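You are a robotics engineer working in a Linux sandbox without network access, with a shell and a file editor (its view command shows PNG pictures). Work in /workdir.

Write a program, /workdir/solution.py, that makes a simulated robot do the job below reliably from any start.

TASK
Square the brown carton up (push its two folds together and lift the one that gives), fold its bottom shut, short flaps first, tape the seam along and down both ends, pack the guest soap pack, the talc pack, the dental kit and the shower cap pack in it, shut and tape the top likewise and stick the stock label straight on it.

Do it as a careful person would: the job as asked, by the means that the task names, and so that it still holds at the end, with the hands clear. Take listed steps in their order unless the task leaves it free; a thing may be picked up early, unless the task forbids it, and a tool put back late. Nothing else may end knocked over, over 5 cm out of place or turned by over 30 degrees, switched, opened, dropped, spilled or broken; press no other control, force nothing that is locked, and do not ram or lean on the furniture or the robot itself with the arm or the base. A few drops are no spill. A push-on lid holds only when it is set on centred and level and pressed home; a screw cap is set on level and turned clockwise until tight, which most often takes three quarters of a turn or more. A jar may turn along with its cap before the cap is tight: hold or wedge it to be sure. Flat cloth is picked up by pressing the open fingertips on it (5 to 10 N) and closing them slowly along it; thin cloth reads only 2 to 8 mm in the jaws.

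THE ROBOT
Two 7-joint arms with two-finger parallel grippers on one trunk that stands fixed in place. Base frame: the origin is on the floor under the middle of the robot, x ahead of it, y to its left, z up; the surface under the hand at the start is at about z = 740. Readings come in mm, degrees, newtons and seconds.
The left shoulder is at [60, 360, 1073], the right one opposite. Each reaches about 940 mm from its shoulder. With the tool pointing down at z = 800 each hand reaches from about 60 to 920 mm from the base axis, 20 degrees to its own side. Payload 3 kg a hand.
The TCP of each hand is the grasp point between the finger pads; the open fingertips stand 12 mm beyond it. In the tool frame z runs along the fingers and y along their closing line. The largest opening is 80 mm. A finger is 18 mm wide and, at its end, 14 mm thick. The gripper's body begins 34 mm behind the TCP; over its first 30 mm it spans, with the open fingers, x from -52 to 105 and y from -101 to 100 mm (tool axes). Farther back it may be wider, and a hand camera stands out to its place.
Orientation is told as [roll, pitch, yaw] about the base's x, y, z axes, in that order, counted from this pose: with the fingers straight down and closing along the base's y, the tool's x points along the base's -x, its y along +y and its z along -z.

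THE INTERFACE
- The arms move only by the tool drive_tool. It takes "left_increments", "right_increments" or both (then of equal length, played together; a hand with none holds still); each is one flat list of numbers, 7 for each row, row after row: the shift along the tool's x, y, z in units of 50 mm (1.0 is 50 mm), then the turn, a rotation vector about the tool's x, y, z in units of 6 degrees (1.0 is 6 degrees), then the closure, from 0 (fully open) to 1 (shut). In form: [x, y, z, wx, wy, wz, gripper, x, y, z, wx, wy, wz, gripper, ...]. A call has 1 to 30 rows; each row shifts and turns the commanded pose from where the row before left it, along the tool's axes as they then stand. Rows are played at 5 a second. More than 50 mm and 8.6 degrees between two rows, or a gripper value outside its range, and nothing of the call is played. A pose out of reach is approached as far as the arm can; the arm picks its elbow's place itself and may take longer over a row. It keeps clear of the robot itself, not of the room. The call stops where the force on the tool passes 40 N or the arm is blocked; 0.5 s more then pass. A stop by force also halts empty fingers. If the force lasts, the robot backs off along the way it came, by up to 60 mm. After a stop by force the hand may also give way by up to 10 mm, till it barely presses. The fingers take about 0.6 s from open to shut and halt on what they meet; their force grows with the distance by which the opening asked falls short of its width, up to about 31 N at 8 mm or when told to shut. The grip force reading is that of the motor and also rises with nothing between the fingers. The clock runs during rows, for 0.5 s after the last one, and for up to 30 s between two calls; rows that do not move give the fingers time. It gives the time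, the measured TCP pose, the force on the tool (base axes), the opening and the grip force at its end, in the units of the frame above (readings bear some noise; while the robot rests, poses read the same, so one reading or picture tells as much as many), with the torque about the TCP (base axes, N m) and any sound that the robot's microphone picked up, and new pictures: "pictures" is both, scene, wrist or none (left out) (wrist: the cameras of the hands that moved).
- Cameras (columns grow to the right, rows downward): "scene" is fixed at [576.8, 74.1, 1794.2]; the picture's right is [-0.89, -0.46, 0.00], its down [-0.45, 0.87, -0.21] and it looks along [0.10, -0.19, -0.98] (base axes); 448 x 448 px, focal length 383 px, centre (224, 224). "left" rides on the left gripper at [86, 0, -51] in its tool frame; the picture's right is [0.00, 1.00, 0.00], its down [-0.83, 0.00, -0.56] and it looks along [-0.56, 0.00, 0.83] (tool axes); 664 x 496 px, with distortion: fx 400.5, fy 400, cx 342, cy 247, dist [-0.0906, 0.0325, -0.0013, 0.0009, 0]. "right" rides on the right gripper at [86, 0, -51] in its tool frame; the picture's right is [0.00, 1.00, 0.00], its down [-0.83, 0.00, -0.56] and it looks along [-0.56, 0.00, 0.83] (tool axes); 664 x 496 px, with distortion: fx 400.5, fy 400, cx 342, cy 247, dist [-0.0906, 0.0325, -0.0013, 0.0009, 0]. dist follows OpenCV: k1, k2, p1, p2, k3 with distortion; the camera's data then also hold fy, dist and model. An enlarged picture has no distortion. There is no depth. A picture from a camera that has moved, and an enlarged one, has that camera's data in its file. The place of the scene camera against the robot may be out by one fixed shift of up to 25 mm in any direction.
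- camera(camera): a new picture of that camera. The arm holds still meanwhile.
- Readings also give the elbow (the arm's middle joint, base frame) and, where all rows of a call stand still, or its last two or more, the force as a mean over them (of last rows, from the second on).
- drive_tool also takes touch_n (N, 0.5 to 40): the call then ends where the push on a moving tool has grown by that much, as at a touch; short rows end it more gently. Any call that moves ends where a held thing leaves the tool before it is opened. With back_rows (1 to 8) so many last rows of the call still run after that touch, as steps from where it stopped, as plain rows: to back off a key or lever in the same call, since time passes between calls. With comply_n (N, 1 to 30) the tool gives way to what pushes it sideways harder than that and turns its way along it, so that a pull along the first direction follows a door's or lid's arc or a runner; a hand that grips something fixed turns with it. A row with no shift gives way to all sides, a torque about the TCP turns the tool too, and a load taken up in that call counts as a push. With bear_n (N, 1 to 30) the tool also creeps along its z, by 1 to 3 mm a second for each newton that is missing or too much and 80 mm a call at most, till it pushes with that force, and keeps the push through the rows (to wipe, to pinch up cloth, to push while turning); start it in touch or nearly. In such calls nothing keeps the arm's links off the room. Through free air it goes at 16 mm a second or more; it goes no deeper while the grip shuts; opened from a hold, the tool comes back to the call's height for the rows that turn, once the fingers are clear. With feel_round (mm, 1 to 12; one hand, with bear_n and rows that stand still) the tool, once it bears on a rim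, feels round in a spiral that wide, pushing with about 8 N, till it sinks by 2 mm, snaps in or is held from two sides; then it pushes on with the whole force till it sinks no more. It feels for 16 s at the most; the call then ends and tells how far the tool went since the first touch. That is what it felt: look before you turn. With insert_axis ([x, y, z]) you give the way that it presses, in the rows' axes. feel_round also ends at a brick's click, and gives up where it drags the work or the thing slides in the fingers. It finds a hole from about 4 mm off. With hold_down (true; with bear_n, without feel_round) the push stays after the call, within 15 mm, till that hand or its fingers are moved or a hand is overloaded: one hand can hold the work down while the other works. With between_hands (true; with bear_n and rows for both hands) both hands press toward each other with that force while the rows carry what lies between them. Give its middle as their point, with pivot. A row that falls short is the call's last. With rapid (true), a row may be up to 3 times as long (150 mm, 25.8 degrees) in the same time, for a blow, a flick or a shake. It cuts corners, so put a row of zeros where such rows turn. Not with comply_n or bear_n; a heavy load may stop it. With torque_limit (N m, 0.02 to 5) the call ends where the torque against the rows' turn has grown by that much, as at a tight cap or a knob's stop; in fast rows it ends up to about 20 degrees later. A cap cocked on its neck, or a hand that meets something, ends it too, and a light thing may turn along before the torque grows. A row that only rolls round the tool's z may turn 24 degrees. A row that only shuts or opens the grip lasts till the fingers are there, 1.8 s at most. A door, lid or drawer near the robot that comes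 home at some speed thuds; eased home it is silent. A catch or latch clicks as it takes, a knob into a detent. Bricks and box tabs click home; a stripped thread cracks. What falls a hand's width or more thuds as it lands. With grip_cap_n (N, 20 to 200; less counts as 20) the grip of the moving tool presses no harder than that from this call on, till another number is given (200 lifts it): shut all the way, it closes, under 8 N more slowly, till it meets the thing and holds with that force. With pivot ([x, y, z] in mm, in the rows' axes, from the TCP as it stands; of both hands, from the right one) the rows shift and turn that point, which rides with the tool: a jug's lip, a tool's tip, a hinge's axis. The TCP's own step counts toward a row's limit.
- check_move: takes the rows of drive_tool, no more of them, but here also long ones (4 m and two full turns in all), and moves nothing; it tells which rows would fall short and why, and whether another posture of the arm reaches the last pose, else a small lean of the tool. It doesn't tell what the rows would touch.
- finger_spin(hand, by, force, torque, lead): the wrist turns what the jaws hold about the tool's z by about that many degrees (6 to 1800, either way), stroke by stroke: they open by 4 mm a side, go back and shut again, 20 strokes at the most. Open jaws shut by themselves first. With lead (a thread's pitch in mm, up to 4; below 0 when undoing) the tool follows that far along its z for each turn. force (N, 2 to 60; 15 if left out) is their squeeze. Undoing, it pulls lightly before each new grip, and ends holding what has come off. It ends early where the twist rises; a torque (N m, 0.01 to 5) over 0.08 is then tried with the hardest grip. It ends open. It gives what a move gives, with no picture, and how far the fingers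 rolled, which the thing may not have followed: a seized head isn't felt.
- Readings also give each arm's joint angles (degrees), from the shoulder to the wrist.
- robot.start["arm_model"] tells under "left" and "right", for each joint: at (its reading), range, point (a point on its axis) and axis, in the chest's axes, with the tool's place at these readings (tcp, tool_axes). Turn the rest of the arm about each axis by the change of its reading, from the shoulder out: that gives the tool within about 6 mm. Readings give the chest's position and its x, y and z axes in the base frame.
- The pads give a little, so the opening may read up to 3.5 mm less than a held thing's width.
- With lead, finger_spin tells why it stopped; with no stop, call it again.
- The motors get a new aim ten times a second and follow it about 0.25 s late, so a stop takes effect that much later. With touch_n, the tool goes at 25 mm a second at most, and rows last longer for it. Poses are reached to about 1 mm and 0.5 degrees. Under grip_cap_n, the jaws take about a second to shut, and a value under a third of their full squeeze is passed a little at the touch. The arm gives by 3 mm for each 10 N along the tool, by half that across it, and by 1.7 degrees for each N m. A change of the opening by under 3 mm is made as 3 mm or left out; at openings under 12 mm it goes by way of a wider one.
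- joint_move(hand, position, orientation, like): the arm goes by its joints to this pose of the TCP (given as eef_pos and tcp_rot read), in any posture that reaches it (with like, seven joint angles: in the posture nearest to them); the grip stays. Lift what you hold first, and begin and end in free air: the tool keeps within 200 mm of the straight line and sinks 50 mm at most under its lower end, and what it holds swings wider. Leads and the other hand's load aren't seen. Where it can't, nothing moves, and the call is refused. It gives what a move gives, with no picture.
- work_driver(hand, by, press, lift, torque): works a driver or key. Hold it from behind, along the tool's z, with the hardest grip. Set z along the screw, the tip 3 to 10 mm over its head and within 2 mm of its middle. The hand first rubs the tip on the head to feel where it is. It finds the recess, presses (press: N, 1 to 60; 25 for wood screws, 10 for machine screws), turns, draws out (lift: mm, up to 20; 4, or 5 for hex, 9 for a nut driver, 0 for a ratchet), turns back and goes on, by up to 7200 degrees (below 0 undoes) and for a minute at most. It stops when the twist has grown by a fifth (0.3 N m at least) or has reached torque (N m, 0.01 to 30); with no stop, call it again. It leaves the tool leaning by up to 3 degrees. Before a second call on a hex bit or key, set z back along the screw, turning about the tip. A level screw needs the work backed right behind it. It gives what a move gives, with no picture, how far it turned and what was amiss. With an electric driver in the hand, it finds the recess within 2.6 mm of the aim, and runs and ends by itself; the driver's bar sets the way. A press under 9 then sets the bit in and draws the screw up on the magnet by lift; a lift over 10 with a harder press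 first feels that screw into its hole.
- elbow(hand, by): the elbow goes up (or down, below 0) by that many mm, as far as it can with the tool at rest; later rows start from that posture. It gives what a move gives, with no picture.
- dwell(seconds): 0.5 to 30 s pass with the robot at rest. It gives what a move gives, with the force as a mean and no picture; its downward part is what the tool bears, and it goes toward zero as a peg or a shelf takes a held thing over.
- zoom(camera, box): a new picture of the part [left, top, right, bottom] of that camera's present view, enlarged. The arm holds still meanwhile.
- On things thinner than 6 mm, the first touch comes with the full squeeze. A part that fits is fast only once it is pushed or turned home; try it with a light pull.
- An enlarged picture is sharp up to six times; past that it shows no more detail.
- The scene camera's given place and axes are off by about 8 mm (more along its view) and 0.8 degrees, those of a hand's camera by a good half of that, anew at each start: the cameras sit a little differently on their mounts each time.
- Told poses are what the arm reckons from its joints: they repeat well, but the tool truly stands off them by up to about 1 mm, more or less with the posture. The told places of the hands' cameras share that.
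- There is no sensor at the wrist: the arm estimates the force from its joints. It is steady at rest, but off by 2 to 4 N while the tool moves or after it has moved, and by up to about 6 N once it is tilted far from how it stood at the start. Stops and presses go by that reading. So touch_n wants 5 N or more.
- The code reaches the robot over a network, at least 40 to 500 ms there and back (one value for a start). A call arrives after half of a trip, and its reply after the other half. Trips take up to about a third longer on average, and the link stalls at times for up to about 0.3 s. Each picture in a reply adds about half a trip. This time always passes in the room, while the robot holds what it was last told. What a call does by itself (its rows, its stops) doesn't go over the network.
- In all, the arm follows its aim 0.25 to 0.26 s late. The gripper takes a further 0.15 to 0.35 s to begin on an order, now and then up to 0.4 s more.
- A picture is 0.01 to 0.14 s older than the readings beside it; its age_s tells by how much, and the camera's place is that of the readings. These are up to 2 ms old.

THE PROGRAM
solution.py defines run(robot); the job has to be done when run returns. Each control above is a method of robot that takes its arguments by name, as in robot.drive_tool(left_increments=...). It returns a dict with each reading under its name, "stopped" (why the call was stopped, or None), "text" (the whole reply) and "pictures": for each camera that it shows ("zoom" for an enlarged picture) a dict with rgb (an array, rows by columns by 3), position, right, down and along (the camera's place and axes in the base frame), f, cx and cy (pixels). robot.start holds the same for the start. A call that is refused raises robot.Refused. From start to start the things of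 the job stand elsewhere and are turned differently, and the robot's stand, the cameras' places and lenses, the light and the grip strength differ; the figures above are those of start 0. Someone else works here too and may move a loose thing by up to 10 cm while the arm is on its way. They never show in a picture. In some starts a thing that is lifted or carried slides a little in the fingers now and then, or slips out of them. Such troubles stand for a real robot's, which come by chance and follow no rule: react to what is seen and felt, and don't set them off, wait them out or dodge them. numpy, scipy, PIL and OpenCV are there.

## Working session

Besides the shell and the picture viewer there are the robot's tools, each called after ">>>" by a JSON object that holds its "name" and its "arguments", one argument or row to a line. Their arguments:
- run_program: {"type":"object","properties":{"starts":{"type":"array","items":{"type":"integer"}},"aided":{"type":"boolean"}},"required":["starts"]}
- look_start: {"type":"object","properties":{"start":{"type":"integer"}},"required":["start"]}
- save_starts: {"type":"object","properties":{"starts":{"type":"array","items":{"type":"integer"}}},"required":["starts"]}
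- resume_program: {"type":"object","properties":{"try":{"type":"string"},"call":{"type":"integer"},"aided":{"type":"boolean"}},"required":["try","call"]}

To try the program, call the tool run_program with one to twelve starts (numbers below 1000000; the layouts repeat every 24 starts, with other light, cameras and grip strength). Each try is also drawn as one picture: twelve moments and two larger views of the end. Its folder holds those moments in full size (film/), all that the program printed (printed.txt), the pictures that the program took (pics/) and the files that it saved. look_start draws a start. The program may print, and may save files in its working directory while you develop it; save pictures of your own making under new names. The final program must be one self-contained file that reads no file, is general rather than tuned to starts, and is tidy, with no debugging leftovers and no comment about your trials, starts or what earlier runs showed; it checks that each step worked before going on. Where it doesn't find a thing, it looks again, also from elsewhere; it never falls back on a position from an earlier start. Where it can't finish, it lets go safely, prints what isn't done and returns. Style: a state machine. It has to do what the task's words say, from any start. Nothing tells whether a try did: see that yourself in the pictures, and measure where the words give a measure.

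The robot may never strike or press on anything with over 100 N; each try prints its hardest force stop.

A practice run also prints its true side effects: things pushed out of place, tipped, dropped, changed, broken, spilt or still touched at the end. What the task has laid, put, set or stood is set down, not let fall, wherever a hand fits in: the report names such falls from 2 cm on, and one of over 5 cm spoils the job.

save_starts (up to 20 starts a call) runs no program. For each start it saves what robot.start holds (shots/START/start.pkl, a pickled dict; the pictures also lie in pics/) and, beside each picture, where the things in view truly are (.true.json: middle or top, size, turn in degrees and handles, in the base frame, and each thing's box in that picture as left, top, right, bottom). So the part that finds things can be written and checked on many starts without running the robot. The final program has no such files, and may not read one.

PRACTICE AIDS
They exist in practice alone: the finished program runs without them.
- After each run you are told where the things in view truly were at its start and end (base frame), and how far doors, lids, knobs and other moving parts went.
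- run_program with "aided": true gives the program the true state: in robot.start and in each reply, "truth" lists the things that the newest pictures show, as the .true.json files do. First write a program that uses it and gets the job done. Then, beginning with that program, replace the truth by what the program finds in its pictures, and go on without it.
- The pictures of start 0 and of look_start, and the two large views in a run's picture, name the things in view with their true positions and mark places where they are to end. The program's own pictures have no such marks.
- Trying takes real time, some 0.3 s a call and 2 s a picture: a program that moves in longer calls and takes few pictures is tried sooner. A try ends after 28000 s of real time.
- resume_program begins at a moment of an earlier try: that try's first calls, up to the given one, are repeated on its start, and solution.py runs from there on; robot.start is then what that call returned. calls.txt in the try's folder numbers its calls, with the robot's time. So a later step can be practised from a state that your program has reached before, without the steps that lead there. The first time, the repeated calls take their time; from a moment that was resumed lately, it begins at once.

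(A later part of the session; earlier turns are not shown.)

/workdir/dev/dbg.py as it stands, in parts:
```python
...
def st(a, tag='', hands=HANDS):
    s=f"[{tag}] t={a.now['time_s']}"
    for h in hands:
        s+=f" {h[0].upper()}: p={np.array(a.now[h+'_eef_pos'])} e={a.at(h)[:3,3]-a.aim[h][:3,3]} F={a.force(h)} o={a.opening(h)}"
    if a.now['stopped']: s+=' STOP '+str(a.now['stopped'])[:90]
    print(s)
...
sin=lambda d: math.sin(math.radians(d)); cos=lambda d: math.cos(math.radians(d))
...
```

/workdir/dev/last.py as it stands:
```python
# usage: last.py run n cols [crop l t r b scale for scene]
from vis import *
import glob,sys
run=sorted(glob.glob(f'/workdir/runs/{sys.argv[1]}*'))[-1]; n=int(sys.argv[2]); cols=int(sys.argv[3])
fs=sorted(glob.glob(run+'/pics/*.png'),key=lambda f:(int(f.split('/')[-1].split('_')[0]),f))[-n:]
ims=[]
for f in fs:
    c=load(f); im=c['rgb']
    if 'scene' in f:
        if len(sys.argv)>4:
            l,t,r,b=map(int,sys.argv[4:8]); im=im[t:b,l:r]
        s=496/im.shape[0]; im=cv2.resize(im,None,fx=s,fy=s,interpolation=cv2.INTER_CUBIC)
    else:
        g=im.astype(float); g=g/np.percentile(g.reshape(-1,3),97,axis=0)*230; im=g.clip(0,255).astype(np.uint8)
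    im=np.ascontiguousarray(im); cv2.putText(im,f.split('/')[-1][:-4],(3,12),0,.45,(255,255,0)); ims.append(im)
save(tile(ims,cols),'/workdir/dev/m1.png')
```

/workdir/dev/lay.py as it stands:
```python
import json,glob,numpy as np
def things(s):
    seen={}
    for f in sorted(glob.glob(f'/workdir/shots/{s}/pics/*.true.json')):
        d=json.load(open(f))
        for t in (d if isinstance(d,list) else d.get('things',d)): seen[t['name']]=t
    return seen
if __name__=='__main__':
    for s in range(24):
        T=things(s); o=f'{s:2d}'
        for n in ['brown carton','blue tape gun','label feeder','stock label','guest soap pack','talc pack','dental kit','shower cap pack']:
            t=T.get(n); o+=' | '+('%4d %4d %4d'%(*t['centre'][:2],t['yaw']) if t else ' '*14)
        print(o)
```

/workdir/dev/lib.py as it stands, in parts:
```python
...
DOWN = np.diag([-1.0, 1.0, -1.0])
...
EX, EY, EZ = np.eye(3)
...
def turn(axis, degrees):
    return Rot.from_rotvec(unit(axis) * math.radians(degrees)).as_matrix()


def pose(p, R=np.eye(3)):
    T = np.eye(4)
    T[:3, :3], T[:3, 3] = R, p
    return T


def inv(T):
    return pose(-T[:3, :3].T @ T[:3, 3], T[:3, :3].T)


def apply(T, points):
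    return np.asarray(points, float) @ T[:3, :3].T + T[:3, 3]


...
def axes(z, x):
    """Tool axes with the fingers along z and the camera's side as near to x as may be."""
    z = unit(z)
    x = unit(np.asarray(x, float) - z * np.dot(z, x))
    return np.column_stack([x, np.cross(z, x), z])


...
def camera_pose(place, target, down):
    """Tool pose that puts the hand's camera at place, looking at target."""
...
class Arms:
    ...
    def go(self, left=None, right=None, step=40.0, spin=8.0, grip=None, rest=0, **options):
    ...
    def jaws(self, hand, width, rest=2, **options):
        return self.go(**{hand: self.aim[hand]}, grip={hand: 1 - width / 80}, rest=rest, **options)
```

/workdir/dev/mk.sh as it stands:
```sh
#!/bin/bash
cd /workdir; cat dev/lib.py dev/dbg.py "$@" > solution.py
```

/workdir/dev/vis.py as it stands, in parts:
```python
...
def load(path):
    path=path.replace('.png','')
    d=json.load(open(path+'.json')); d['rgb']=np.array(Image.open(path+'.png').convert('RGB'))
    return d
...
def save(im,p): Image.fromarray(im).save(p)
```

```bash
cd /workdir; for e in 21 22 23 24 25 26 28; do echo "#### e$e"; cat dev/e$e.py; done; python3 dev/lay.py
```

```text
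#### e21
def run(robot):
    a=Arms(robot)
    a.grip['right']=1; a.grip['left']=0
    a.aim['right']=pressed(493,933.5,90,30,7)
    R=axes([0,-sin(45),-cos(45)],EY)
    a.aim['left']=pose(np.array([620,-170+55,924])-R@[0,0,4],R)
    a.go(left=shifted(a.aim['left'],[0,0,2]))
    for x,z,p in ((480,925,30),(471,915,25),(470,902,20)):
        a.go(right=gun(x,z,p),step=4,spin=3,rest=2); tq(a,f'{x} {z}')
    for z in (900,880,862):
        a.go(right=pressed(472.5,z,180,20,7),step=5,rest=2); tq(a,f'z {z}')
    for p in (30,36,42,48,54,60):
        a.go(right=pressed(472.5-max(0,p-51)*.4,862,180,p,5),spin=2,rest=2); tq(a,f'psi {p}')
    a.go(right=gun(455,862,60),step=5,rest=2); tq(a,'away')
    a.go(right=gun(440,862,60),step=5,rest=2); tq(a,'away')
    a.go(right=gun(400,900,60),step=10,rest=2); tq(a,'away')
    a.go(left=shifted(a.aim['left'],[0,100,100]))
    a.go(right=gun(400,950,60,-350),step=30)
    a.go(left=camera_pose([330,0,1050],[490,-170,880],[0,0,-1]),pictures='both'); flaps(a.now)
#### e22
def run(robot):
    a=Arms(robot)
    a.grip['right']=1; a.grip['left']=0
    a.aim['right']=gun(400,900,60)
    R=axes([0,-sin(45),-cos(45)],EY)
    a.aim['left']=pose(np.array([620,-170+55,926])-R@[0,0,4],R)
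    a.go(left=[shifted(a.aim['left'],[0,0,40]),shifted(a.aim['left'],[0,200,100])])
    G=pose([701,-497,769],turn(EZ,4))
    a.go(right=[gun(420,1000,60,-330),shifted(G@H,[0,0,250])])
    a.go(right=[shifted(G@H,[0,0,30])])
    a.go(right=shifted(G@H,[0,0,0]),step=6,rest=2); st(a,'down')
    a.jaws('right',56); a.go(right=shifted(G@H,[0,0,250]),pictures='scene'); flaps(a.now); names(a.now)
    C=np.array([599,-170,859.])
    def hands(half,roll,lift=0):
        return {h:pose(C+[0,SIDE[h]*(half+12),lift],turn(EY,roll)@axes([0,-SIDE[h],0],-EZ)) for h in HANDS}
    g={h:1-60/80 for h in HANDS}
    a.go(**hands(140,90,150),grip=g); st(a,'side')
    a.go(**hands(140,0,100)); st(a,'side')
    a.go(**hands(110,0,0),step=20,rest=2); st(a,'near')
    for w in (84,80,77,75):
        a.go(**hands(w,0),step=6,rest=2); st(a,f'w {w}')
    a.go(**hands(75,0,90),step=15,rest=2,pictures='scene'); st(a,'up'); flaps(a.now)
    for r in (60,120,180):
        a.go(**hands(75,r,90),spin=5,rest=2); st(a,f'roll {r}')
    a.go(**hands(75,180,-45),step=15,rest=2,pictures='scene'); st(a,'low'); flaps(a.now)
    for z in (-52,-56,-59):
        a.go(**hands(75,180,z),step=4,rest=2); st(a,f'z {z}')
    a.go(**hands(100,180,-57),step=8)
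    a.go(**hands(140,180,100),pictures='scene'); flaps(a.now)
#### e23
def splay(a,C,half,hinge,to):
    def hand(h,ang,rho,off):
        n=EY*SIDE[h]; t=18
        R=axes(-n*sin(t)-EZ*cos(t),n)
        p=np.array([*C,hinge])+half*n+rho*(n*sin(ang)+EZ*cos(ang))+off*(-n*cos(ang)+EZ*sin(ang))
        return pose(p-R@[0,0,5],R)
    g={h:.3 for h in HANDS}
    a.go(**{h:hand(h,0,150,0) for h in HANDS},grip=g)
    a.go(**{h:[hand(h,0,100,22),hand(h,0,62,22)] for h in HANDS},step=20); st(a,'in')
    last=0
    for t in to:
        a.go(**{h:[hand(h,s,60,11) for s in np.linspace(last,t,6)[1:]] for h in HANDS},step=12,rest=2,pictures='scene'); st(a,t); flaps(a.now); last=t
    a.go(**{h:[hand(h,s,62,16) for s in np.linspace(last,15,6)[1:]]+[hand(h,15,150,16)] for h in HANDS},step=20)
    a.go(**{h:shifted(a.aim[h],[0,SIDE[h]*150,30]) for h in HANDS},pictures='scene'); flaps(a.now)
def run(robot):
    a=Arms(robot)
    a.go(**{h:shifted(a.aim[h],[0,0,120]) for h in HANDS})
    splay(a,(602,-171),77,842.5,(40,75))
    C=pose([602,-171,740]); C2=pose([580,-150,740],turn(EZ,90))
    H=pose([-112,0,175-12],axes(-EZ,EY))
    a.go(left=pose([560,200,1050],DOWN),right=shifted(C@H,[0,0,70]),grip={'right':.5})
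    a.go(right=C@H,step=20); a.jaws('right',0); st(a,'pinched')
    a.go(right=[blend(C,C2,s)@H for s in np.linspace(0,1,13)[1:]],rest=2); st(a,'turned')
    a.jaws('right',40); a.go(right=shifted(a.aim['right'],[0,0,90]),pictures='scene'); flaps(a.now)
    splay(a,(580,-150),112,839,(40,75))
    a.go(right=pose([500,-500,1050],DOWN),left=pose([450,150,1000],axes(-EZ,EX)))
    a.go(right=camera_pose([450,-260,1090],[450,150,1090],[0,0,-1]),pictures='both')
    for t in a.now['truth']: print(t['name'],t['centre'],t.get('yaw'),t.get('now'))
#### e24
SZ={'guest soap pack':(84,54,32),'talc pack':(88,48,34),'dental kit':(125,36,28),'shower cap pack':(70,50,28)}
def packs(r): print('     ',[(t['name'][:6],t['centre'],t['yaw'],t['tilt']) for t in r['truth'] if t['name'] in SZ])
def run(robot):
    a=Arms(robot)
    a.go(right=pose([500,-550,1050],DOWN))
    where={'guest soap pack':(646,119,22),'talc pack':(512,132,-113),'dental kit':(556,240,-16),'shower cap pack':(693,293,89)}
    K=pose([581,-151,740],turn(EZ,-2))
    P=22
    lean=axes([sin(P),0,-cos(P)],EX)
    for name,s,roll,z in (('talc pack',45,25,55),('guest soap pack',-5,0,44),('shower cap pack',0,0,68),('dental kit',0,0,96)):
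        x,y,yaw=where[name]; yaw=(yaw+90+30)%180-90-30
        L,W,Ht=SZ[name]
        G=pose([x,y,740+Ht-1],turn(EZ,yaw)@lean)
        a.go(left=shifted(G,[0,0,130]),grip={'left':1-min(80,W+24)/80})
        a.go(left=G,step=25); a.jaws('left',0); st(a,name,['left'])
        D=K@pose([8,s,z],turn(EX,roll)@lean)
        a.go(left=[shifted(G,[0,0,220]),K@pose([8,s/2,225],turn(EX,roll)@lean),K@pose([8,s,z+50],turn(EX,roll)@lean)]); st(a,'over',['left'])
        a.go(left=D,step=8,rest=2); st(a,'down',['left'])
        a.jaws('left',W+8); st(a,'open',['left'])
        a.go(left=[shifted(D,[0,0,50]),shifted(D,[0,0,180])],step=20)
        a.go(left=shifted(a.aim['left'],[-30,250,30]),pictures='scene'); flaps(a.now); packs(a.now)
#### e25
def run(robot):
    a=Arms(robot)
    K=pose([582,-151,740],turn(EZ,-2))
    P=22
    lean=axes([sin(P),0,-cos(P)],EX)
    name,s,roll,z='dental kit',0,0,92
    x,y,yaw=556,240,164
    L,W,Ht=SZ[name]
    G=pose([x,y,740+Ht-1],turn(EZ,yaw)@lean)
    a.go(left=shifted(G,[0,0,130]),grip={'left':1-min(80,W+24)/80})
    a.go(left=G,step=25); a.jaws('left',0); st(a,name,['left']); print(a.now['left_joint angles'])
    D=K@pose([8,s,z],turn(EX,roll)@lean)
    a.go(left=[shifted(G,[0,0,220]),K@pose([8,s/2,225],turn(EX,roll)@lean),K@pose([8,s,z+50],turn(EX,roll)@lean)]); st(a,'over',['left'])
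    a.go(left=D,step=8,rest=2); st(a,'down',['left']); print(a.now['left_joint angles'])
    a.jaws('left',W+8); st(a,'open',['left'])
    a.go(left=[shifted(D,[0,0,50]),shifted(D,[0,0,180])],step=20)
    a.go(left=pose([580,100,1020],DOWN),pictures='scene'); flaps(a.now); packs(a.now)
    short(a,[582,-151,839],-40,(0,90,120,130,138))
    C=pose([582,-151,740],turn(EZ,-2)); C2=pose([600,-170,740],turn(EZ,90))
    d=np.array([-sin(37),0,cos(37)])
    H=pose(np.array([-77,0,102.5])+64*d,axes(-d,EY))
    a.go(left=pose([560,200,1050],DOWN),right=shifted(C@H,70*d+[0,0,30]),grip={'right':.5})
    a.go(right=[shifted(C@H,50*d),C@H],step=20); a.jaws('right',0); st(a,'pinched')
    a.go(right=[blend(C,C2,s)@H for s in np.linspace(0,1,13)[1:]],rest=2); st(a,'turned')
    a.jaws('right',40); a.go(right=a.aim['right']@pose([0,0,-70]),pictures='scene'); flaps(a.now)
    long(a,[600,-170,843],-40,(0,30,60,88))
    R=axes([sin(20),0,-cos(20)],-EX)
    hold=lambda z: pose(np.array([515,-170,z])-R@[0,0,9],R)
    a.go(left=hold(940),grip={'left':.2})
    for z,g in ((888,.25),(868,.4),(858,.5),(852,.5),(848,.5)):
        a.go(left=hold(z),grip={'left':g},step=8,rest=2,pictures='scene'); st(a,z,['left']); flaps(a.now)
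#### e26
def run(robot):
    a=Arms(robot)
    print(a.now['left_joint angles'],a.now['right_joint angles'])
    r=robot.joint_move(hand='left',position=[620,200,1020],orientation=[0,0,0],like=[15,10,0,115,0,55,15]); a.now=r; a.aim['left']=a.at('left'); print(r['time_s'],r['left_joint angles'],r['text'][-300:])
    a.go(right=pose([600,-480,1020],DOWN))
    C=pose([582,-151,740],turn(EZ,-2)); C2=pose([600,-170,740],turn(EZ,-90))
    d=np.array([-sin(27),0,cos(27)])
    H=pose(np.array([-77,0,102.5])+64*d,axes(-d,EY))
    a.go(left=shifted(C@H,70*d+[0,0,30]),grip={'left':.3})
    a.go(left=[shifted(C@H,50*d),C@H],step=20); a.jaws('left',0); st(a,'pinched'); print(a.now['left_joint angles'])
    a.go(left=[blend(C,C2,s)@H for s in np.linspace(0,1,13)[1:]],rest=2,pictures='scene'); st(a,'turned'); flaps(a.now); print(a.now['left_joint angles'])
    a.jaws('left',56); a.go(left=a.aim['left']@pose([0,0,-70]),pictures='scene'); flaps(a.now)
    long(a,[600,-170,843],-40,(0,30,60,88))
    R=axes([sin(20),0,-cos(20)],-EX)
    hold=lambda z: pose(np.array([515,-170,z])-R@[0,0,9],R)
    a.go(left=hold(940),grip={'left':.2})
    for z,g in ((888,.25),(868,.4),(858,.5),(852,.5),(848,.5)):
        a.go(left=hold(z),grip={'left':g},step=8,rest=2,pictures='scene'); st(a,z,['left']); flaps(a.now)
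#### e28
def run(robot):
    a=Arms(robot)
    a.go(**{h:shifted(a.aim[h],[0,SIDE[h]*60,130]) for h in HANDS})
    r=robot.joint_move(hand='left',position=[620,200,1020],orientation=[0,0,0],like=[15,10,0,115,0,55,15]); a.now=r; a.aim['left']=a.at('left'); print(r['time_s'],r['left_joint angles'])
    a.go(right=pose([600,-480,1020],DOWN))
    C=pose([582,-151,740],turn(EZ,-2)); C2=pose([600,-170,740],turn(EZ,-90))
    d=np.array([-sin(27),0,cos(27)])
    H=pose(np.array([-77,0,102.5])+64*d,axes(-d,EY))
    a.go(left=shifted(C@H,70*d+[0,0,30]),grip={'left':.3})
    a.go(left=[shifted(C@H,50*d),C@H],step=20); a.jaws('left',0); st(a,'pinched'); print(a.now['left_joint angles'])
    a.go(left=[blend(C,C2,s)@H for s in np.linspace(0,1,13)[1:]],rest=2,pictures='scene'); st(a,'turned'); flaps(a.now); print(a.now['left_joint angles'])
    a.jaws('left',56); a.go(left=a.aim['left']@pose([0,0,-70]),pictures='scene'); flaps(a.now)
    long(a,[600,-170,843],-40,(0,30,60,88))
    R=axes([sin(20),0,-cos(20)],-EX)
    hold=lambda z: pose(np.array([515,-170,z])-R@[0,0,9],R)
    a.go(left=hold(940),grip={'left':.2})
    for z,g in ((888,.25),(868,.4),(858,.5),(852,.5),(848,.5)):
        a.go(left=hold(z),grip={'left':g},step=8,rest=2,pictures='scene'); st(a,z,['left']); flaps(a.now)
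    c=truth(a.now)['brown carton']['centre']; tape(a,pose([713,-503,769],turn(EZ,5)),c[0],c[1]-77,846.5)
 0 |  736 -215  -87 |                |  865  139  -56 |  843  124  -56 |  600   36 -112 |  702  232   49 |  717  -20 -122 |  586  151   29
 1 |  696 -190  -93 |                |  771   50  -90 |  745   50  -90 |  490   92   52 |  725  215   79 |  612  -33 -179 |  544  216 -146
 2 |  545 -319  -92 |                |  801  -62  -74 |  776  -69  -74 |  515  -61   32 |  500  142  104 |  645 -127   42 |  588   38   99
 3 |  648 -176  -56 |                |  882  103  -93 |  856  104  -93 |  745  182 -166 |  808  293 -146 |  602   67  -31 |  612  180   70
 4 |  510 -219  -82 |  590 -583    3 |                |  719  -51 -127 |  460  -29   89 |  662   80   75 |  489   94 -167 |  530  218  -41
 5 |  690 -199  -75 |                |  862   45  -67 |  839   35  -67 |  602  -15  -75 |  665  276  142 |  676   85   -8 |  560  112  180
 6 |  594  -94  -78 |  701 -497    4 |                |  818   93  -61 |  638  109   29 |  518  127 -121 |  556  240  -16 |  693  293   89
 7 |  720 -225  -90 |                |  871    0  -90 |  845    0  -90 |  597   54  110 |  730  175  174 |  731  -37   31 |  564  163  -40
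 8 |  720 -225  -90 |                |                |  845    0  -90 |  591   10   14 |  849  150 -114 |  690   10  -93 |  732  177   44
 9 |  658 -192  -72 |                |                |  877   26  -94 |  776  188   74 |  631  105 -171 |  675    0  168 |  671  190  153
10 |  661 -234  -55 |                |  890   -9  -92 |  864   -8  -92 |  592  -32  -85 |  775  177 -136 |  729   -5 -152 |  671  158   59
11 |  670 -225  -90 |                |  821    0  -90 |  795    0  -90 |  571  -33  -84 |  740  181  -57 |  597  138   81 |  510  119    9
12 |  649 -259  -53 |                |                |  838  -17  -82 |  628  -17   15 |  771  229 -144 |  752   30   83 |  597   79   -2
13 |  710 -209  -76 |                |  794   40  -95 |  768   42  -95 |  509  207  -33 |  645  209 -112 |  650   11 -108 |  761  169  -52
14 |  617 -159 -109 |                |  824   46  -65 |  801   35  -65 |  512  101 -105 |  754  230   79 |  659   90   25 |  613  194   -9
15 |  620 -314  -94 |                |  841    7 -114 |  818   18 -114 |  531 -100  155 |  699   97  -67 |  698 -131   23 |  603  108  -85
16 |  479 -172 -107 |                |  674   55  -84 |  648   53  -84 |  416   75   44 |  543  147  -74 |  680 -105  -58 |  638  232   30
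17 |  720 -225  -90 |                |                |  845    0  -90 |  572  -44  -19 |  729  181  -66 |  731   20  164 |  583  140 -135
18 |  724 -234 -102 |                |                |  903  -31  -93 |  649  -10 -104 |  741  210   88 |  776   35  141 |  620  119 -102
19 |  545 -194  -71 |                |  780   32  -81 |  754   28  -81 |  622   -1   99 |  735  225  133 |  596  188  -63 |  482  180  100
20 |  690 -149 -117 |  646 -539    8 |  754   91 -108 |  729   99 -108 |  507   98 -127 |  501  -32 -139 |  759  226  -10 |  574  252   63
21 |  648 -271  -92 |                |  895  -57 -109 |  871  -49 -109 |  769  -43  -90 |  607   -4 -115 |  686  -65  -86 |  582  106   54
22 |  670  -75  -90 |  684 -486   10 |                |  795  150  -90 |  564  201 -179 |  767  280 -146 |  708  109   79 |  610  302   86
23 |  720 -125  -90 |                |  871  100  -90 |  845  100  -90 |  731  327  -89 |  596  298 -110 |  747  103  120 |  646  192  102
```

```bash
cd /workdir; python3 - <<'E'
import json
for s in (6,0):
    for f in ('scene',):
        d=json.load(open(f'shots/{s}/pics/000_{f}.true.json'))
        for t in (d if isinstance(d,list) else d['things']): print(s,t)
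E
cat dev/e29.py; ls runs/039_start6/pics | tail; tail -5 runs/039_start6/calls.txt
```

```text
6 {'name': 'brown carton', 'centre': [594.0, -94.0, 742.0], 'size': [220.0, 101.0, 4.0], 'yaw': -78.0, 'tilt': 0, 'foot_top_z': [740.0, 743.0]}
6 {'name': 'guest soap pack', 'centre': [638.0, 109.0, 756.0], 'size': [84.0, 54.0, 32.0], 'yaw': 29.0, 'tilt': 0, 'foot_top_z': [740.0, 772.0], 'box': [165, 247, 192, 280]}
6 {'name': 'brown carton inside', 'top': [551.0, -104.0, 818.0], 'size': [208.0, 138.0], 'yaw': -78.0}
6 {'name': 'talc pack', 'centre': [518.0, 127.0, 757.0], 'size': [88.0, 48.0, 34.0], 'yaw': -121.0, 'tilt': 0, 'foot_top_z': [740.0, 774.0], 'box': [149, 286, 183, 318]}
6 {'name': 'dental kit', 'centre': [556.0, 240.0, 754.0], 'size': [125.0, 36.0, 28.0], 'yaw': -16.0, 'tilt': 0, 'foot_top_z': [740.0, 768.0], 'box': [116, 263, 147, 306]}
6 {'name': 'shower cap pack', 'centre': [693.0, 293.0, 754.0], 'size': [70.0, 50.0, 28.0], 'yaw': 89.0, 'tilt': 0, 'foot_top_z': [740.0, 768.0], 'box': [110, 228, 137, 248]}
6 {'name': 'stock label', 'centre': [818.0, 93.0, 815.0], 'size': [76.0, 114.0, 0.0], 'yaw': -61.0, 'tilt': 0, 'foot_top_z': [814.0, 816.0], 'box': [174, 182, 210, 224]}
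6 {'name': 'brown carton back bottom flap', 'centre': [538.0, -259.0, 751.0], 'handles': [[517.0, -300.0, 751.0]], 'moves': 'turns', 'axis': [0.21, -0.98, 0.0], 'pivot': [576.0, -252.0, 751.0], 'now': 0.0, 'shut_open': [90.0, 0.0], 'box': [259, 313, 287, 329]}
6 {'name': 'brown carton back wall', 'centre': [625.0, -241.0, 751.0], 'moves': 'turns', 'axis': [-0.98, -0.21, 0.0], 'pivot': [648.0, -349.0, 749.0], 'now': 178.0, 'shut_open': [90.0, 0.0], 'box': [254, 263, 328, 298]}
6 {'name': 'brown carton front bottom flap', 'centre': [508.0, -113.0, 742.0], 'handles': [[471.0, -84.0, 742.0]], 'moves': 'turns', 'axis': [-0.21, 0.98, 0.0], 'pivot': [545.0, -105.0, 742.0], 'now': 0.0, 'shut_open': [90.0, 0.0], 'box': [210, 313, 261, 333]}
6 {'name': 'brown carton left bottom flap', 'centre': [504.0, -78.0, 748.0], 'handles': [[480.0, -107.0, 749.0]], 'moves': 'turns', 'axis': [0.21, -0.98, 0.03], 'pivot': [541.0, -70.0, 748.0], 'now': 0.0, 'shut_open': [90.0, 0.0], 'box': [209, 302, 259, 332]}
6 {'name': 'brown carton left wall', 'centre': [587.0, -60.0, 748.0], 'moves': 'turns', 'axis': [-0.98, -0.21, 0.0], 'pivot': [603.0, -134.0, 749.0], 'now': 2.0, 'shut_open': [90.0, 0.0], 'box': [205, 270, 257, 306]}
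6 {'name': 'brown carton back top flap', 'centre': [712.0, -223.0, 751.0], 'handles': [[741.0, -217.0, 751.0]], 'moves': 'turns', 'axis': [-0.21, 0.98, 0.0], 'pivot': [675.0, -231.0, 751.0], 'now': 0.0, 'shut_open': [90.0, 0.0], 'box': [253, 240, 324, 269]}
6 {'name': 'brown carton front top flap', 'centre': [681.0, -76.0, 742.0], 'handles': [[711.0, -70.0, 742.0]], 'moves': 'turns', 'axis': [0.21, -0.98, 0.0], 'pivot': [644.0, -84.0, 742.0], 'now': 0.0, 'shut_open': [90.0, 0.0], 'box': [205, 245, 255, 269]}
6 {'name': 'brown carton left top flap', 'centre': [670.0, -43.0, 748.0], 'handles': [[699.0, -37.0, 748.0]], 'moves': 'turns', 'axis': [-0.21, 0.98, -0.03], 'pivot': [633.0, -50.0, 748.0], 'now': 0.0, 'shut_open': [90.0, 0.0], 'box': [205, 246, 253, 274]}
6 {'name': 'blue tape gun', 'centre': [701.0, -497.0, 769.0], 'size': [307.0, 125.0, 58.0], 'yaw': 4.0, 'tilt': 0, 'foot_top_z': [740.0, 798.0], 'handles': [[610.0, -522.0, 769.0]], 'box': [354, 219, 400, 322]}
0 {'name': 'brown carton', 'centre': [736.0, -215.0, 742.0], 'size': [220.0, 101.0, 4.0], 'yaw': -87.0, 'tilt': 0, 'foot_top_z': [740.0, 743.0]}
0 {'name': 'guest soap pack', 'centre': [600.0, 36.0, 756.0], 'size': [84.0, 54.0, 32.0], 'yaw': -112.0, 'tilt': 0, 'foot_top_z': [740.0, 772.0], 'box': [208, 273, 245, 310]}
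0 {'name': 'brown carton inside', 'top': [692.0, -217.0, 818.0], 'size': [208.0, 138.0], 'yaw': -87.0}
0 {'name': 'talc pack', 'centre': [702.0, 232.0, 757.0], 'size': [88.0, 48.0, 34.0], 'yaw': 49.0, 'tilt': 0, 'foot_top_z': [740.0, 774.0], 'box': [137, 326, 174, 357]}
0 {'name': 'dental kit', 'centre': [717.0, -20.0, 754.0], 'size': [125.0, 36.0, 28.0], 'yaw': -122.0, 'tilt': 0, 'foot_top_z': [740.0, 768.0], 'box': [174, 236, 221, 271]}
0 {'name': 'shower cap pack', 'centre': [586.0, 151.0, 754.0], 'size': [70.0, 50.0, 28.0], 'yaw': 29.0, 'tilt': 0, 'foot_top_z': [740.0, 768.0], 'box': [198, 323, 225, 344]}
0 {'name': 'stock label', 'centre': [843.0, 124.0, 815.0], 'size': [76.0, 114.0, 0.0], 'yaw': -56.0, 'tilt': 0, 'foot_top_z': [814.0, 816.0], 'box': [102, 260, 150, 295]}
0 {'name': 'brown carton left bottom flap', 'centre': [649.0, -185.0, 748.0], 'handles': [[621.0, -210.0, 749.0]], 'moves': 'turns', 'axis': [0.06, -1.0, 0.03], 'pivot': [687.0, -182.0, 748.0], 'now': 0.0, 'shut_open': [90.0, 0.0], 'box': [224, 185, 269, 242]}
0 {'name': 'brown carton front bottom flap', 'centre': [647.0, -220.0, 742.0], 'handles': [[616.0, -186.0, 742.0]], 'moves': 'turns', 'axis': [-0.06, 1.0, 0.0], 'pivot': [686.0, -218.0, 742.0], 'now': 0.0, 'shut_open': [90.0, 0.0], 'box': [227, 185, 273, 242]}
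0 {'name': 'brown carton back bottom flap', 'centre': [656.0, -370.0, 751.0], 'handles': [[629.0, -407.0, 751.0]], 'moves': 'turns', 'axis': [0.06, -1.0, 0.0], 'pivot': [694.0, -367.0, 751.0], 'now': 0.0, 'shut_open': [90.0, 0.0], 'box': [247, 121, 298, 194]}
0 {'name': 'brown carton left wall', 'centre': [734.0, -180.0, 748.0], 'moves': 'turns', 'axis': [-1.0, -0.06, 0.0], 'pivot': [738.0, -254.0, 749.0], 'now': 2.0, 'shut_open': [90.0, 0.0], 'box': [193, 172, 245, 232]}
0 {'name': 'brown carton right bottom flap', 'centre': [662.0, -404.0, 744.0], 'handles': [[631.0, -382.0, 744.0]], 'moves': 'turns', 'axis': [-0.06, 1.0, -0.03], 'pivot': [700.0, -402.0, 744.0], 'now': -0.0, 'shut_open': [90.0, 0.0]}
0 {'name': 'brown carton back wall', 'centre': [745.0, -364.0, 751.0], 'moves': 'turns', 'axis': [-1.0, -0.06, 0.0], 'pivot': [752.0, -474.0, 749.0], 'now': 178.0, 'shut_open': [90.0, 0.0], 'box': [213, 108, 275, 185]}
0 {'name': 'label feeder', 'centre': [865.0, 139.0, 777.0], 'size': [120.0, 118.0, 75.0], 'yaw': -56.0, 'tilt': 0, 'foot_top_z': [740.0, 815.0], 'box': [92, 253, 143, 306]}
0 {'name': 'brown carton left top flap', 'centre': [819.0, -175.0, 748.0], 'handles': [[849.0, -173.0, 748.0]], 'moves': 'turns', 'axis': [-0.06, 1.0, -0.03], 'pivot': [781.0, -177.0, 748.0], 'now': 0.0, 'shut_open': [90.0, 0.0], 'box': [169, 163, 214, 218]}
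0 {'name': 'brown carton front top flap', 'centre': [825.0, -209.0, 742.0], 'handles': [[855.0, -208.0, 742.0]], 'moves': 'turns', 'axis': [0.06, -1.0, 0.0], 'pivot': [787.0, -212.0, 742.0], 'now': 0.0, 'shut_open': [90.0, 0.0], 'box': [168, 161, 213, 217]}
def run(robot):
    a=Arms(robot)
    a.go(left=pose([620,200,1020],DOWN))
    a.go(right=pose([450,-165,930],DOWN),pictures='wrist')
    a.go(right=[pose([600,-300,1000],turn(EZ,-90)@DOWN),pose([750,-165,930],turn(EZ,-180)@DOWN)],pictures='wrist')
    a.go(right=[pose([600,-300,1000],turn(EZ,-90)@DOWN),pose([600,-450,1020],DOWN)])
    F=pose([818,93,815],turn(EZ,29))
    a.go(left=F@pose([-60,0,90],DOWN),pictures='wrist')
    a.go(left=F@pose([-130,0,20],axes([cos(45),0,-sin(45)],EY)),pictures='wrist'); print(a.now['left_joint angles'])
    for t in a.now['truth']:
        if 'label' in t['name']: print(t)
352_scene.json
352_scene.png
354_right.json
354_right.png
356_right.json
356_right.png
359_left.json
359_left.png
360_left.json
360_left.png
281 776.7 s drive_tool
282 783.7 s drive_tool
283 787.7 s drive_tool
284 789.6 s drive_tool
285 793.0 s drive_tool
```

View /workdir/dev/m1.png

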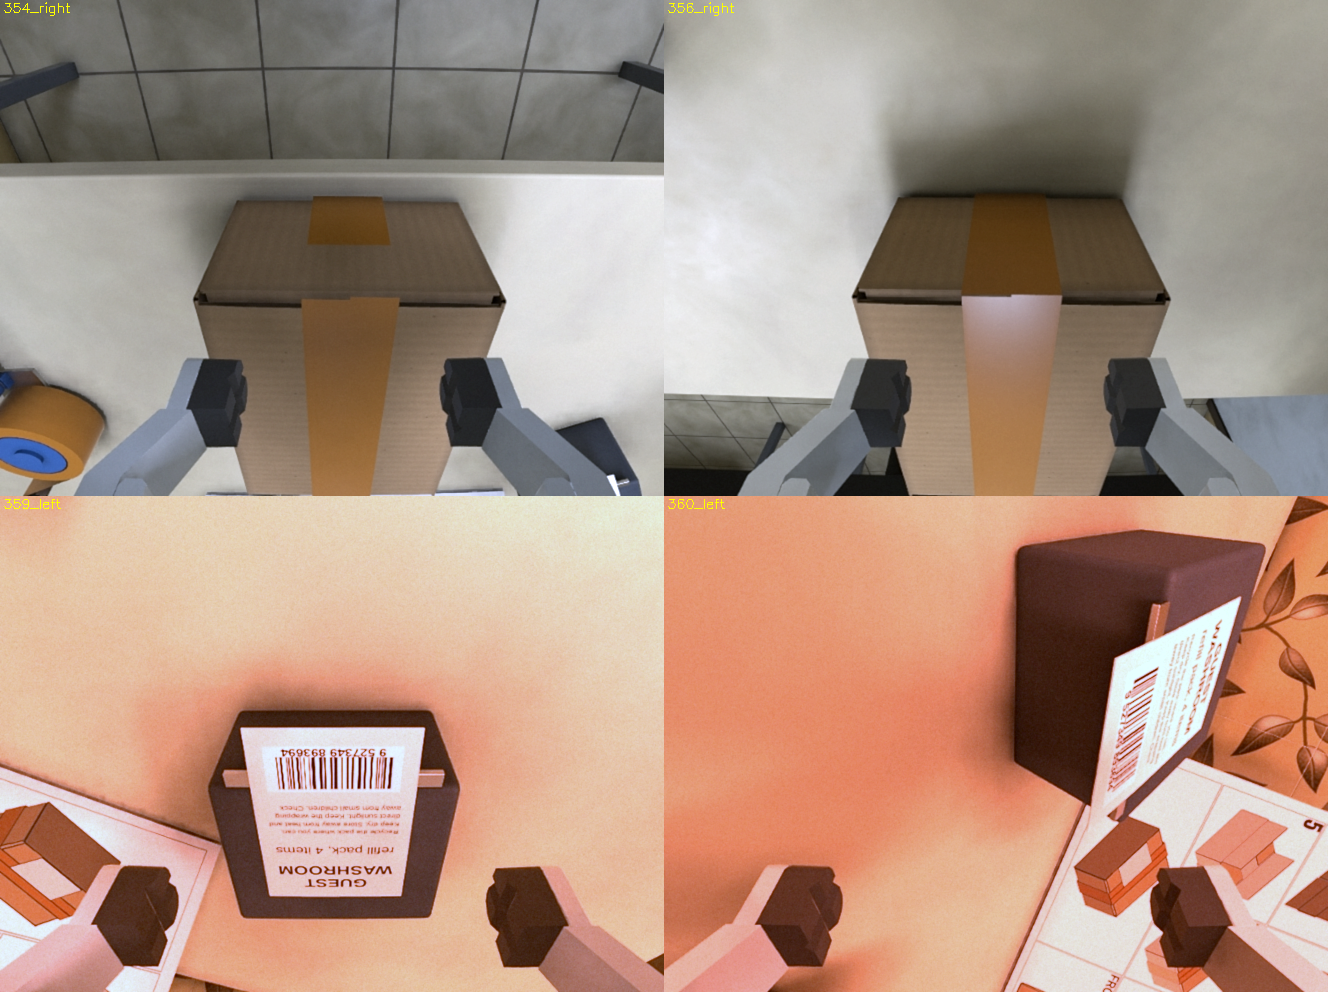

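```bash
cd /workdir; cat > dev/e30.py <<'E'
def lab(r):
    for t in r.get('truth',[]):
        if 'label' in t['name']: print('     ',t['name'],t['centre'],t['size'],t['yaw'],t['tilt'],t['foot_top_z'])
def run(robot):
    a=Arms(robot)
    a.go(left=pose([620,200,1020],DOWN))
    a.go(right=pose([600,-450,1020],DOWN))
    a.go(left=camera_pose([700,0,1000],[900,-60,745],[0,0,-1]),pictures='wrist')
    F=pose([818,93,815],turn(EZ,29))
    # label frame: x from the free end to the far end
    P=10
    R=axes([cos(P),0,-sin(P)],EY)
    a.go(left=F@pose([-140,0,60],R),grip={'left':.5},pictures='wrist'); print(a.now['left_joint angles'])
    a.go(left=F@pose([-100,0,5],R),pictures='wrist'); print(a.now['left_joint angles']); st(a,'near')
E
dev/mk.sh dev/e30.py; python3 - <<'E'
import json
for s in (0,1,4,20):
    d=json.load(open(f'/workdir/shots/{s}/pics/000_scene.true.json'))
    for t in d:
        if t['name'] in ('leaflet',) or 'leaf' in t['name']: print(s,t)
E
```

```text
Traceback (most recent call last):
  File "<stdin>", line 5, in <module>
TypeError: string indices must be integers, not 'str'
```

```bash
cd /workdir; cat > dev/e30.py <<'E'
def lab(r):
    for t in r.get('truth',[]):
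        if 'stock' in t['name']: print('     ',t['name'],t['centre'],t['size'],t['yaw'],t['tilt'],t['foot_top_z'])
def run(robot):
    a=Arms(robot)
    a.go(left=pose([620,200,1020],DOWN))
    a.go(right=pose([600,-450,1020],DOWN))
    a.go(left=camera_pose([700,0,1000],[900,-60,745],[0,0,-1]),pictures='wrist')
    F=pose([818,93,815],turn(EZ,29))
    P=42
    R=axes([cos(P),0,-sin(P)],EY)
    a.go(left=F@pose([-120,0,70],R),grip={'left':.5}); print(a.now['left_joint angles'])
    a.go(left=F@pose([-80,0,-2],R),step=20,rest=2,pictures='wrist'); print(a.now['left_joint angles']); st(a,'near')
    a.go(left=F@pose([-48,0,-2],R),step=8,rest=2,pictures='wrist'); st(a,'at'); lab(a.now)
    a.jaws('left',0,pictures='wrist'); st(a,'shut'); lab(a.now)
    a.go(right=camera_pose([620,-120,960],[790,80,830],[0,0,-1]),pictures='wrist')
    for x,z in ((-48,10),(-42,30),(-35,60),(-30,100),(-40,140)):
        a.go(left=F@pose([x,0,z],R),step=8,rest=2); st(a,f'{x} {z}',['left']); lab(robot.camera(camera='right'))
E
dev/mk.sh dev/e30.py
```

```text
(no output)
```

>>> {"name": "resume_program", "arguments": {
  "try": "038_start6",
  "call": 277,
  "aided": true
}}

```text
start 6: the program ran to its end; ended at 786 s after 8 calls; force stops 1, the hardest at 51 N; side effects: gc label is still touched; gc carton back top is still touched; gc carton front top is still touched; picture: runs/040_start6/film.png
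truly, at the start (base frame, mm): brown carton middle [594.0, -94.0, 742.0], turned -78.0 degrees; guest soap pack middle [638.0, 109.0, 756.0], turned 29.0 degrees; brown carton inside top [551.0, -104.0, 818.0], turned -78.0 degrees; talc pack middle [518.0, 127.0, 757.0], turned -121.0 degrees; dental kit middle [556.0, 240.0, 754.0], turned -16.0 degrees; shower cap pack middle [693.0, 293.0, 754.0], turned 89.0 degrees; stock label middle [818.0, 93.0, 815.0], turned -61.0 degrees; brown carton back bottom flap middle [538.0, -259.0, 751.0], turned to 0.0 degrees (shut 90.0, open 0.0); brown carton back wall middle [625.0, -241.0, 751.0], turned to 178.0 degrees (shut 90.0, open 0.0); brown carton front bottom flap middle [508.0, -113.0, 742.0], turned to 0.0 degrees (shut 90.0, open 0.0); brown carton left bottom flap middle [504.0, -78.0, 748.0], turned to 0.0 degrees (shut 90.0, open 0.0); brown carton left wall middle [587.0, -60.0, 748.0], turned to 2.0 degrees (shut 90.0, open 0.0); brown carton back top flap middle [712.0, -223.0, 751.0], turned to 0.0 degrees (shut 90.0, open 0.0); brown carton front top flap middle [681.0, -76.0, 742.0], turned to 0.0 degrees (shut 90.0, open 0.0); brown carton left top flap middle [670.0, -43.0, 748.0], turned to 0.0 degrees (shut 90.0, open 0.0); blue tape gun middle [701.0, -497.0, 769.0], turned 4.0 degrees
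truly, at the end (base frame, mm): brown carton middle [602.0, -49.0, 792.0], turned -1.0 degrees; stock label middle [818.0, 94.0, 827.0], turned -60.0 degrees; brown carton right top flap middle [676.0, -127.0, 839.0], turned to 90.0 degrees (shut 90.0, open 0.0); brown carton front top flap middle [602.0, -87.0, 843.0], turned to 90.3 degrees (shut 90.0, open 0.0); label feeder middle [840.0, 106.0, 777.0], turned -61.0 degrees; brown carton back top flap middle [603.0, -165.0, 843.0], turned to 90.3 degrees (shut 90.0, open 0.0); brown carton right wall middle [714.0, -127.0, 792.0], turned to 89.3 degrees (shut 90.0, open 0.0); brown carton left top flap middle [529.0, -125.0, 839.0], turned to 90.0 degrees (shut 90.0, open 0.0); leaflet middle [1046.0, -147.0, 873.0], turned -88.0 degrees; blue tape gun middle [722.0, -503.0, 769.0], turned 5.0 degrees
truly, parts that move: brown carton back bottom flap turns from 90 (shut) to 0 (open) degrees: 0 at the start, 0 to 0 on the way, 0 at the end; brown carton back wall turns from 90 (shut) to 0 (open) degrees: 178 at the start, 178 to 178 on the way, 178 at the end; brown carton front bottom flap turns from 90 (shut) to 0 (open) degrees: 0 at the start, 0 to 90 on the way, 90 at the end; brown carton left bottom flap turns from 90 (shut) to 0 (open) degrees: 0 at the start, 0 to 0 on the way, 0 at the end; brown carton left wall turns from 90 (shut) to 0 (open) degrees: 2 at the start, 2 to 89.3 on the way, 89.3 at the end; brown carton back top flap turns from 90 (shut) to 0 (open) degrees: 0 at the start, 0 to 90.3 on the way, 90.3 at the end; brown carton front top flap turns from 90 (shut) to 0 (open) degrees: 0 at the start, 0 to 90.3 on the way, 90.3 at the end; brown carton left top flap turns from 90 (shut)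 to 0 (open) degrees: 0 at the start, 0 to 90 on the way, 90 at the end
[4.4, 45.9, 36.2, 94.6, -91.1, 60.6, 28.5]
[6.4, 55.9, 30.9, 86.2, -96.0, 56.7, 29.4]
[near] t=776.6 L: p=[748.6  55.1 813.4] e=[0.6 0.9 0.4] F=[-1.6 -0.1  2. ] o=39.8 R: p=[ 600.2 -450.3 1020.1] e=[ 0.2 -0.3  0.1] F=[-0.6  0.7  1.5] o=56.0
[at] t=778.6 L: p=[776.6  70.3 813.8] e=[0.6 0.6 0.8] F=[-1.9 -0.4  0.9] o=39.8 R: p=[ 600.1 -450.3 1020.1] e=[ 0.1 -0.3  0.1] F=[-0.5  0.8  1.6] o=56.0
      stock label [818.0, 93.0, 815.0] [76.0, 114.0, 0.0] -61.0 0 [814.0, 816.0]
[shut] t=780.4 L: p=[778.8  70.9 826.8] e=[ 2.8  1.2 13.8] F=[-3.2  3.8 16.6] o=6.0 R: p=[ 599.6 -450.3 1020.5] e=[-0.4 -0.3  0.5] F=[-0.1  0.4  1.7] o=56.0
      stock label [819.0, 93.0, 822.0] [76.0, 114.0, 0.0] -61.0 0 [815.0, 830.0]
ABORT stopped in row 21 (right hand): the force on the tool passed its limit at 51 N (the readings are from after the stop); the commanded pose is now the measured one
```

```bash
cd /workdir/dev; python3 last.py 040 4 2
```

```text
(no output)
```

View /workdir/dev/m1.png

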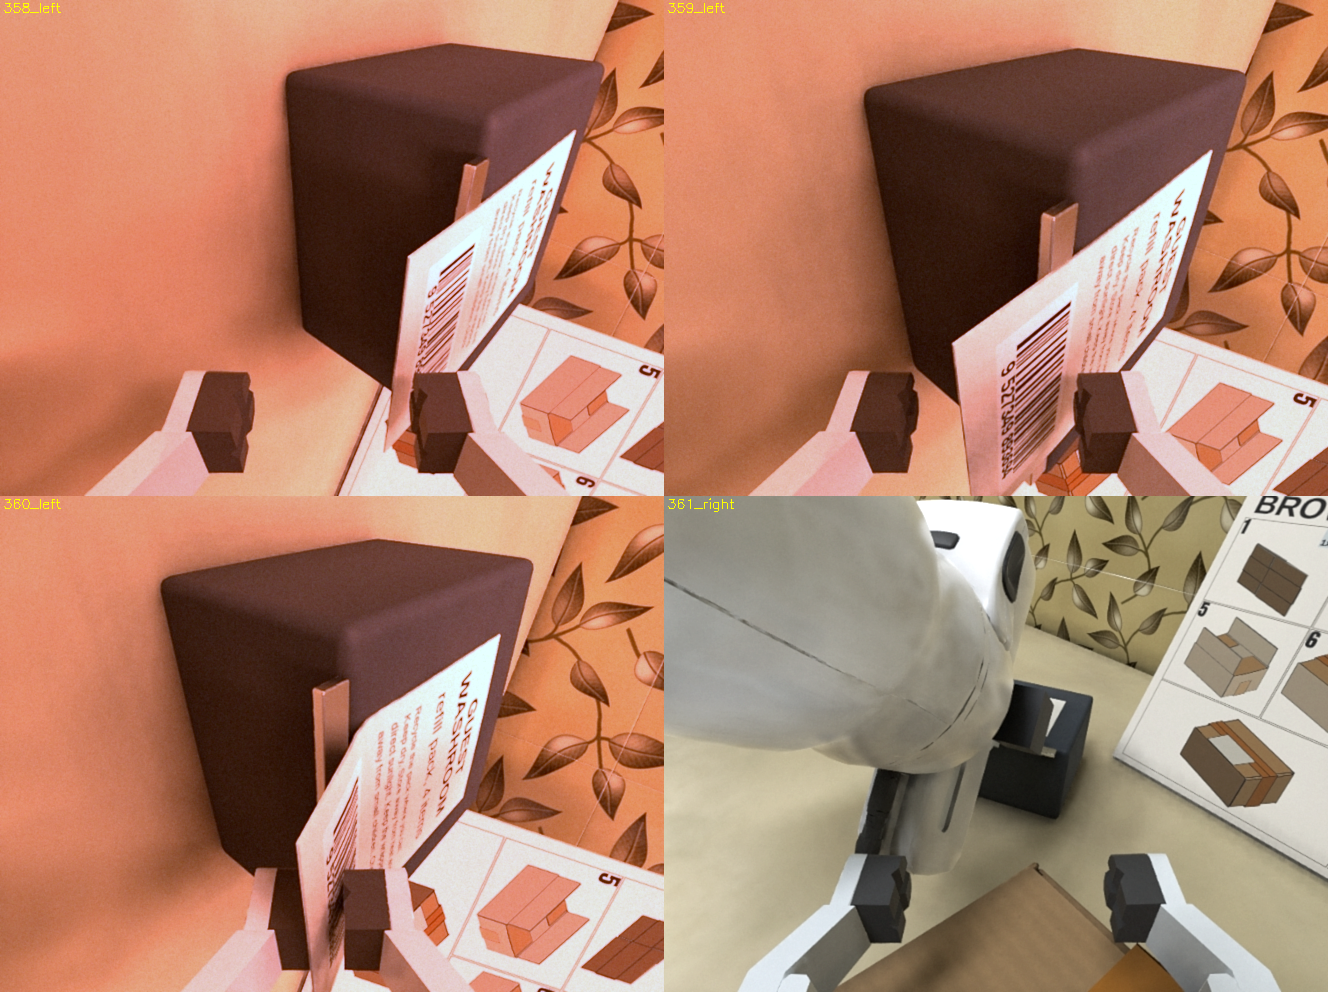

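```bash
cd /workdir/dev; ls ../runs/040_start6/pics | tail -12; python3 - <<'E'
from vis import *
from lib import *
c=load('/workdir/runs/040_start6/pics/360_left')
def ray(c,u,v):
    K=np.array([[c['f'],0,c['cx']],[0,c['fy'],c['cy']],[0,0,1]])
    x,y=cv2.undistortPoints(np.array([[[u,v]]],float),K,np.array(c['dist']))[0,0]
    return np.array(c['right'])*x+np.array(c['down'])*y+np.array(c['along'])
F=pose([818,93,815],turn(EZ,29)); Fi=inv(F)
for u,v in ((368,222),(500,138),(297,342),(313,186),(349,183)):
    r=Fi[:3,:3]@ray(c,u,v); p=apply(Fi,c['position'])
    print(u,v,(p+r*(38-p[1])/r[1]).round(1),(p+r*(0-p[2])/r[2]).round(1))
b=load('/workdir/runs/040_start6/pics/357_left')
g=b['rgb'].astype(float); g=g/np.percentile(g.reshape(-1,3),90,axis=0)*220
save(cv2.resize(g.clip(0,255).astype(np.uint8)[::-1,::-1],None,fx=1.5,fy=1.5,interpolation=cv2.INTER_CUBIC),'m1.png')
E
```

```text
353_scene.json
353_scene.png
356_left.json
356_left.png
358_left.json
358_left.png
359_left.json
359_left.png
360_left.json
360_left.png
361_right.json
361_right.png
368 222 [-19.4  38.   -3.1] [-23.7  41.1   0. ]
500 138 [60.6 38.  -3.2] [50.6 41.3  0. ]
297 342 [-56.1  38.   10.9] [-46.7  22.4   0. ]
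313 186 [-13.9  38.  -26.1] [-40.2  55.6   0. ]
349 183 [ -6.   38.  -19.9] [-30.5  52.8   0. ]Traceback (most recent call last):
  File "<stdin>", line 12, in <module>
  File "/workdir/dev/vis.py", line 5, in load
    d=json.load(open(path+'.json')); d['rgb']=np.array(Image.open(path+'.png').convert('RGB'))
                ~~~~^^^^^^^^^^^^^^
FileNotFoundError: [Errno 2] No such file or directory: '/workdir/runs/040_start6/pics/357_left.json'
```

View /workdir/dev/m1.png

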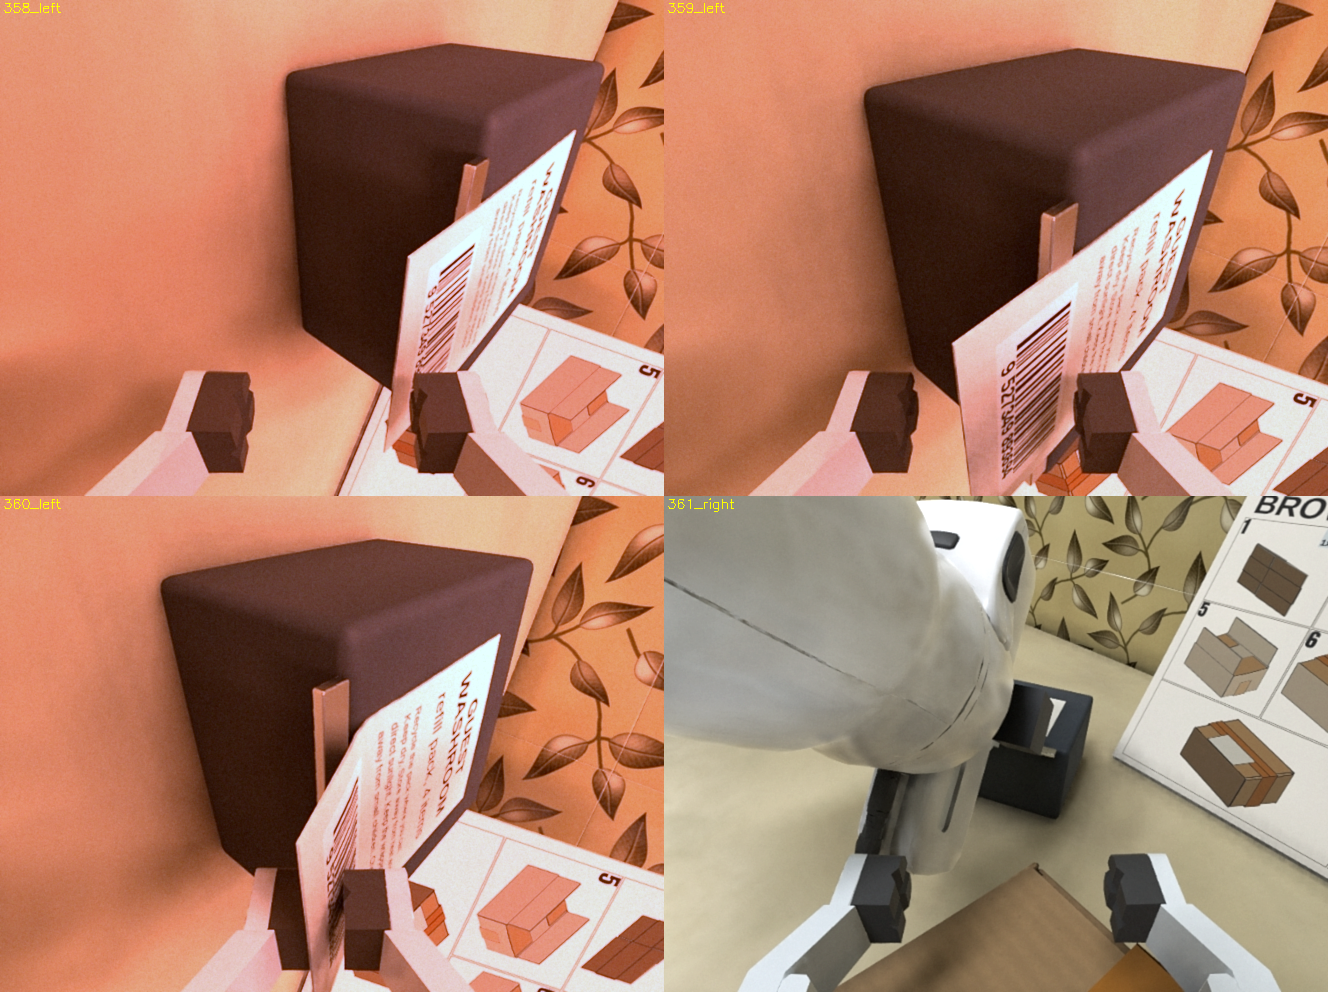

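```bash
cd /workdir/dev; python3 - <<'E'
from vis import *
b=load('/workdir/runs/040_start6/pics/356_left')
g=b['rgb'].astype(float); g=g/np.percentile(g.reshape(-1,3),90,axis=0)*220
save(np.ascontiguousarray(g.clip(0,255).astype(np.uint8)),'m1.png')
E
```

```text
(no output)
```

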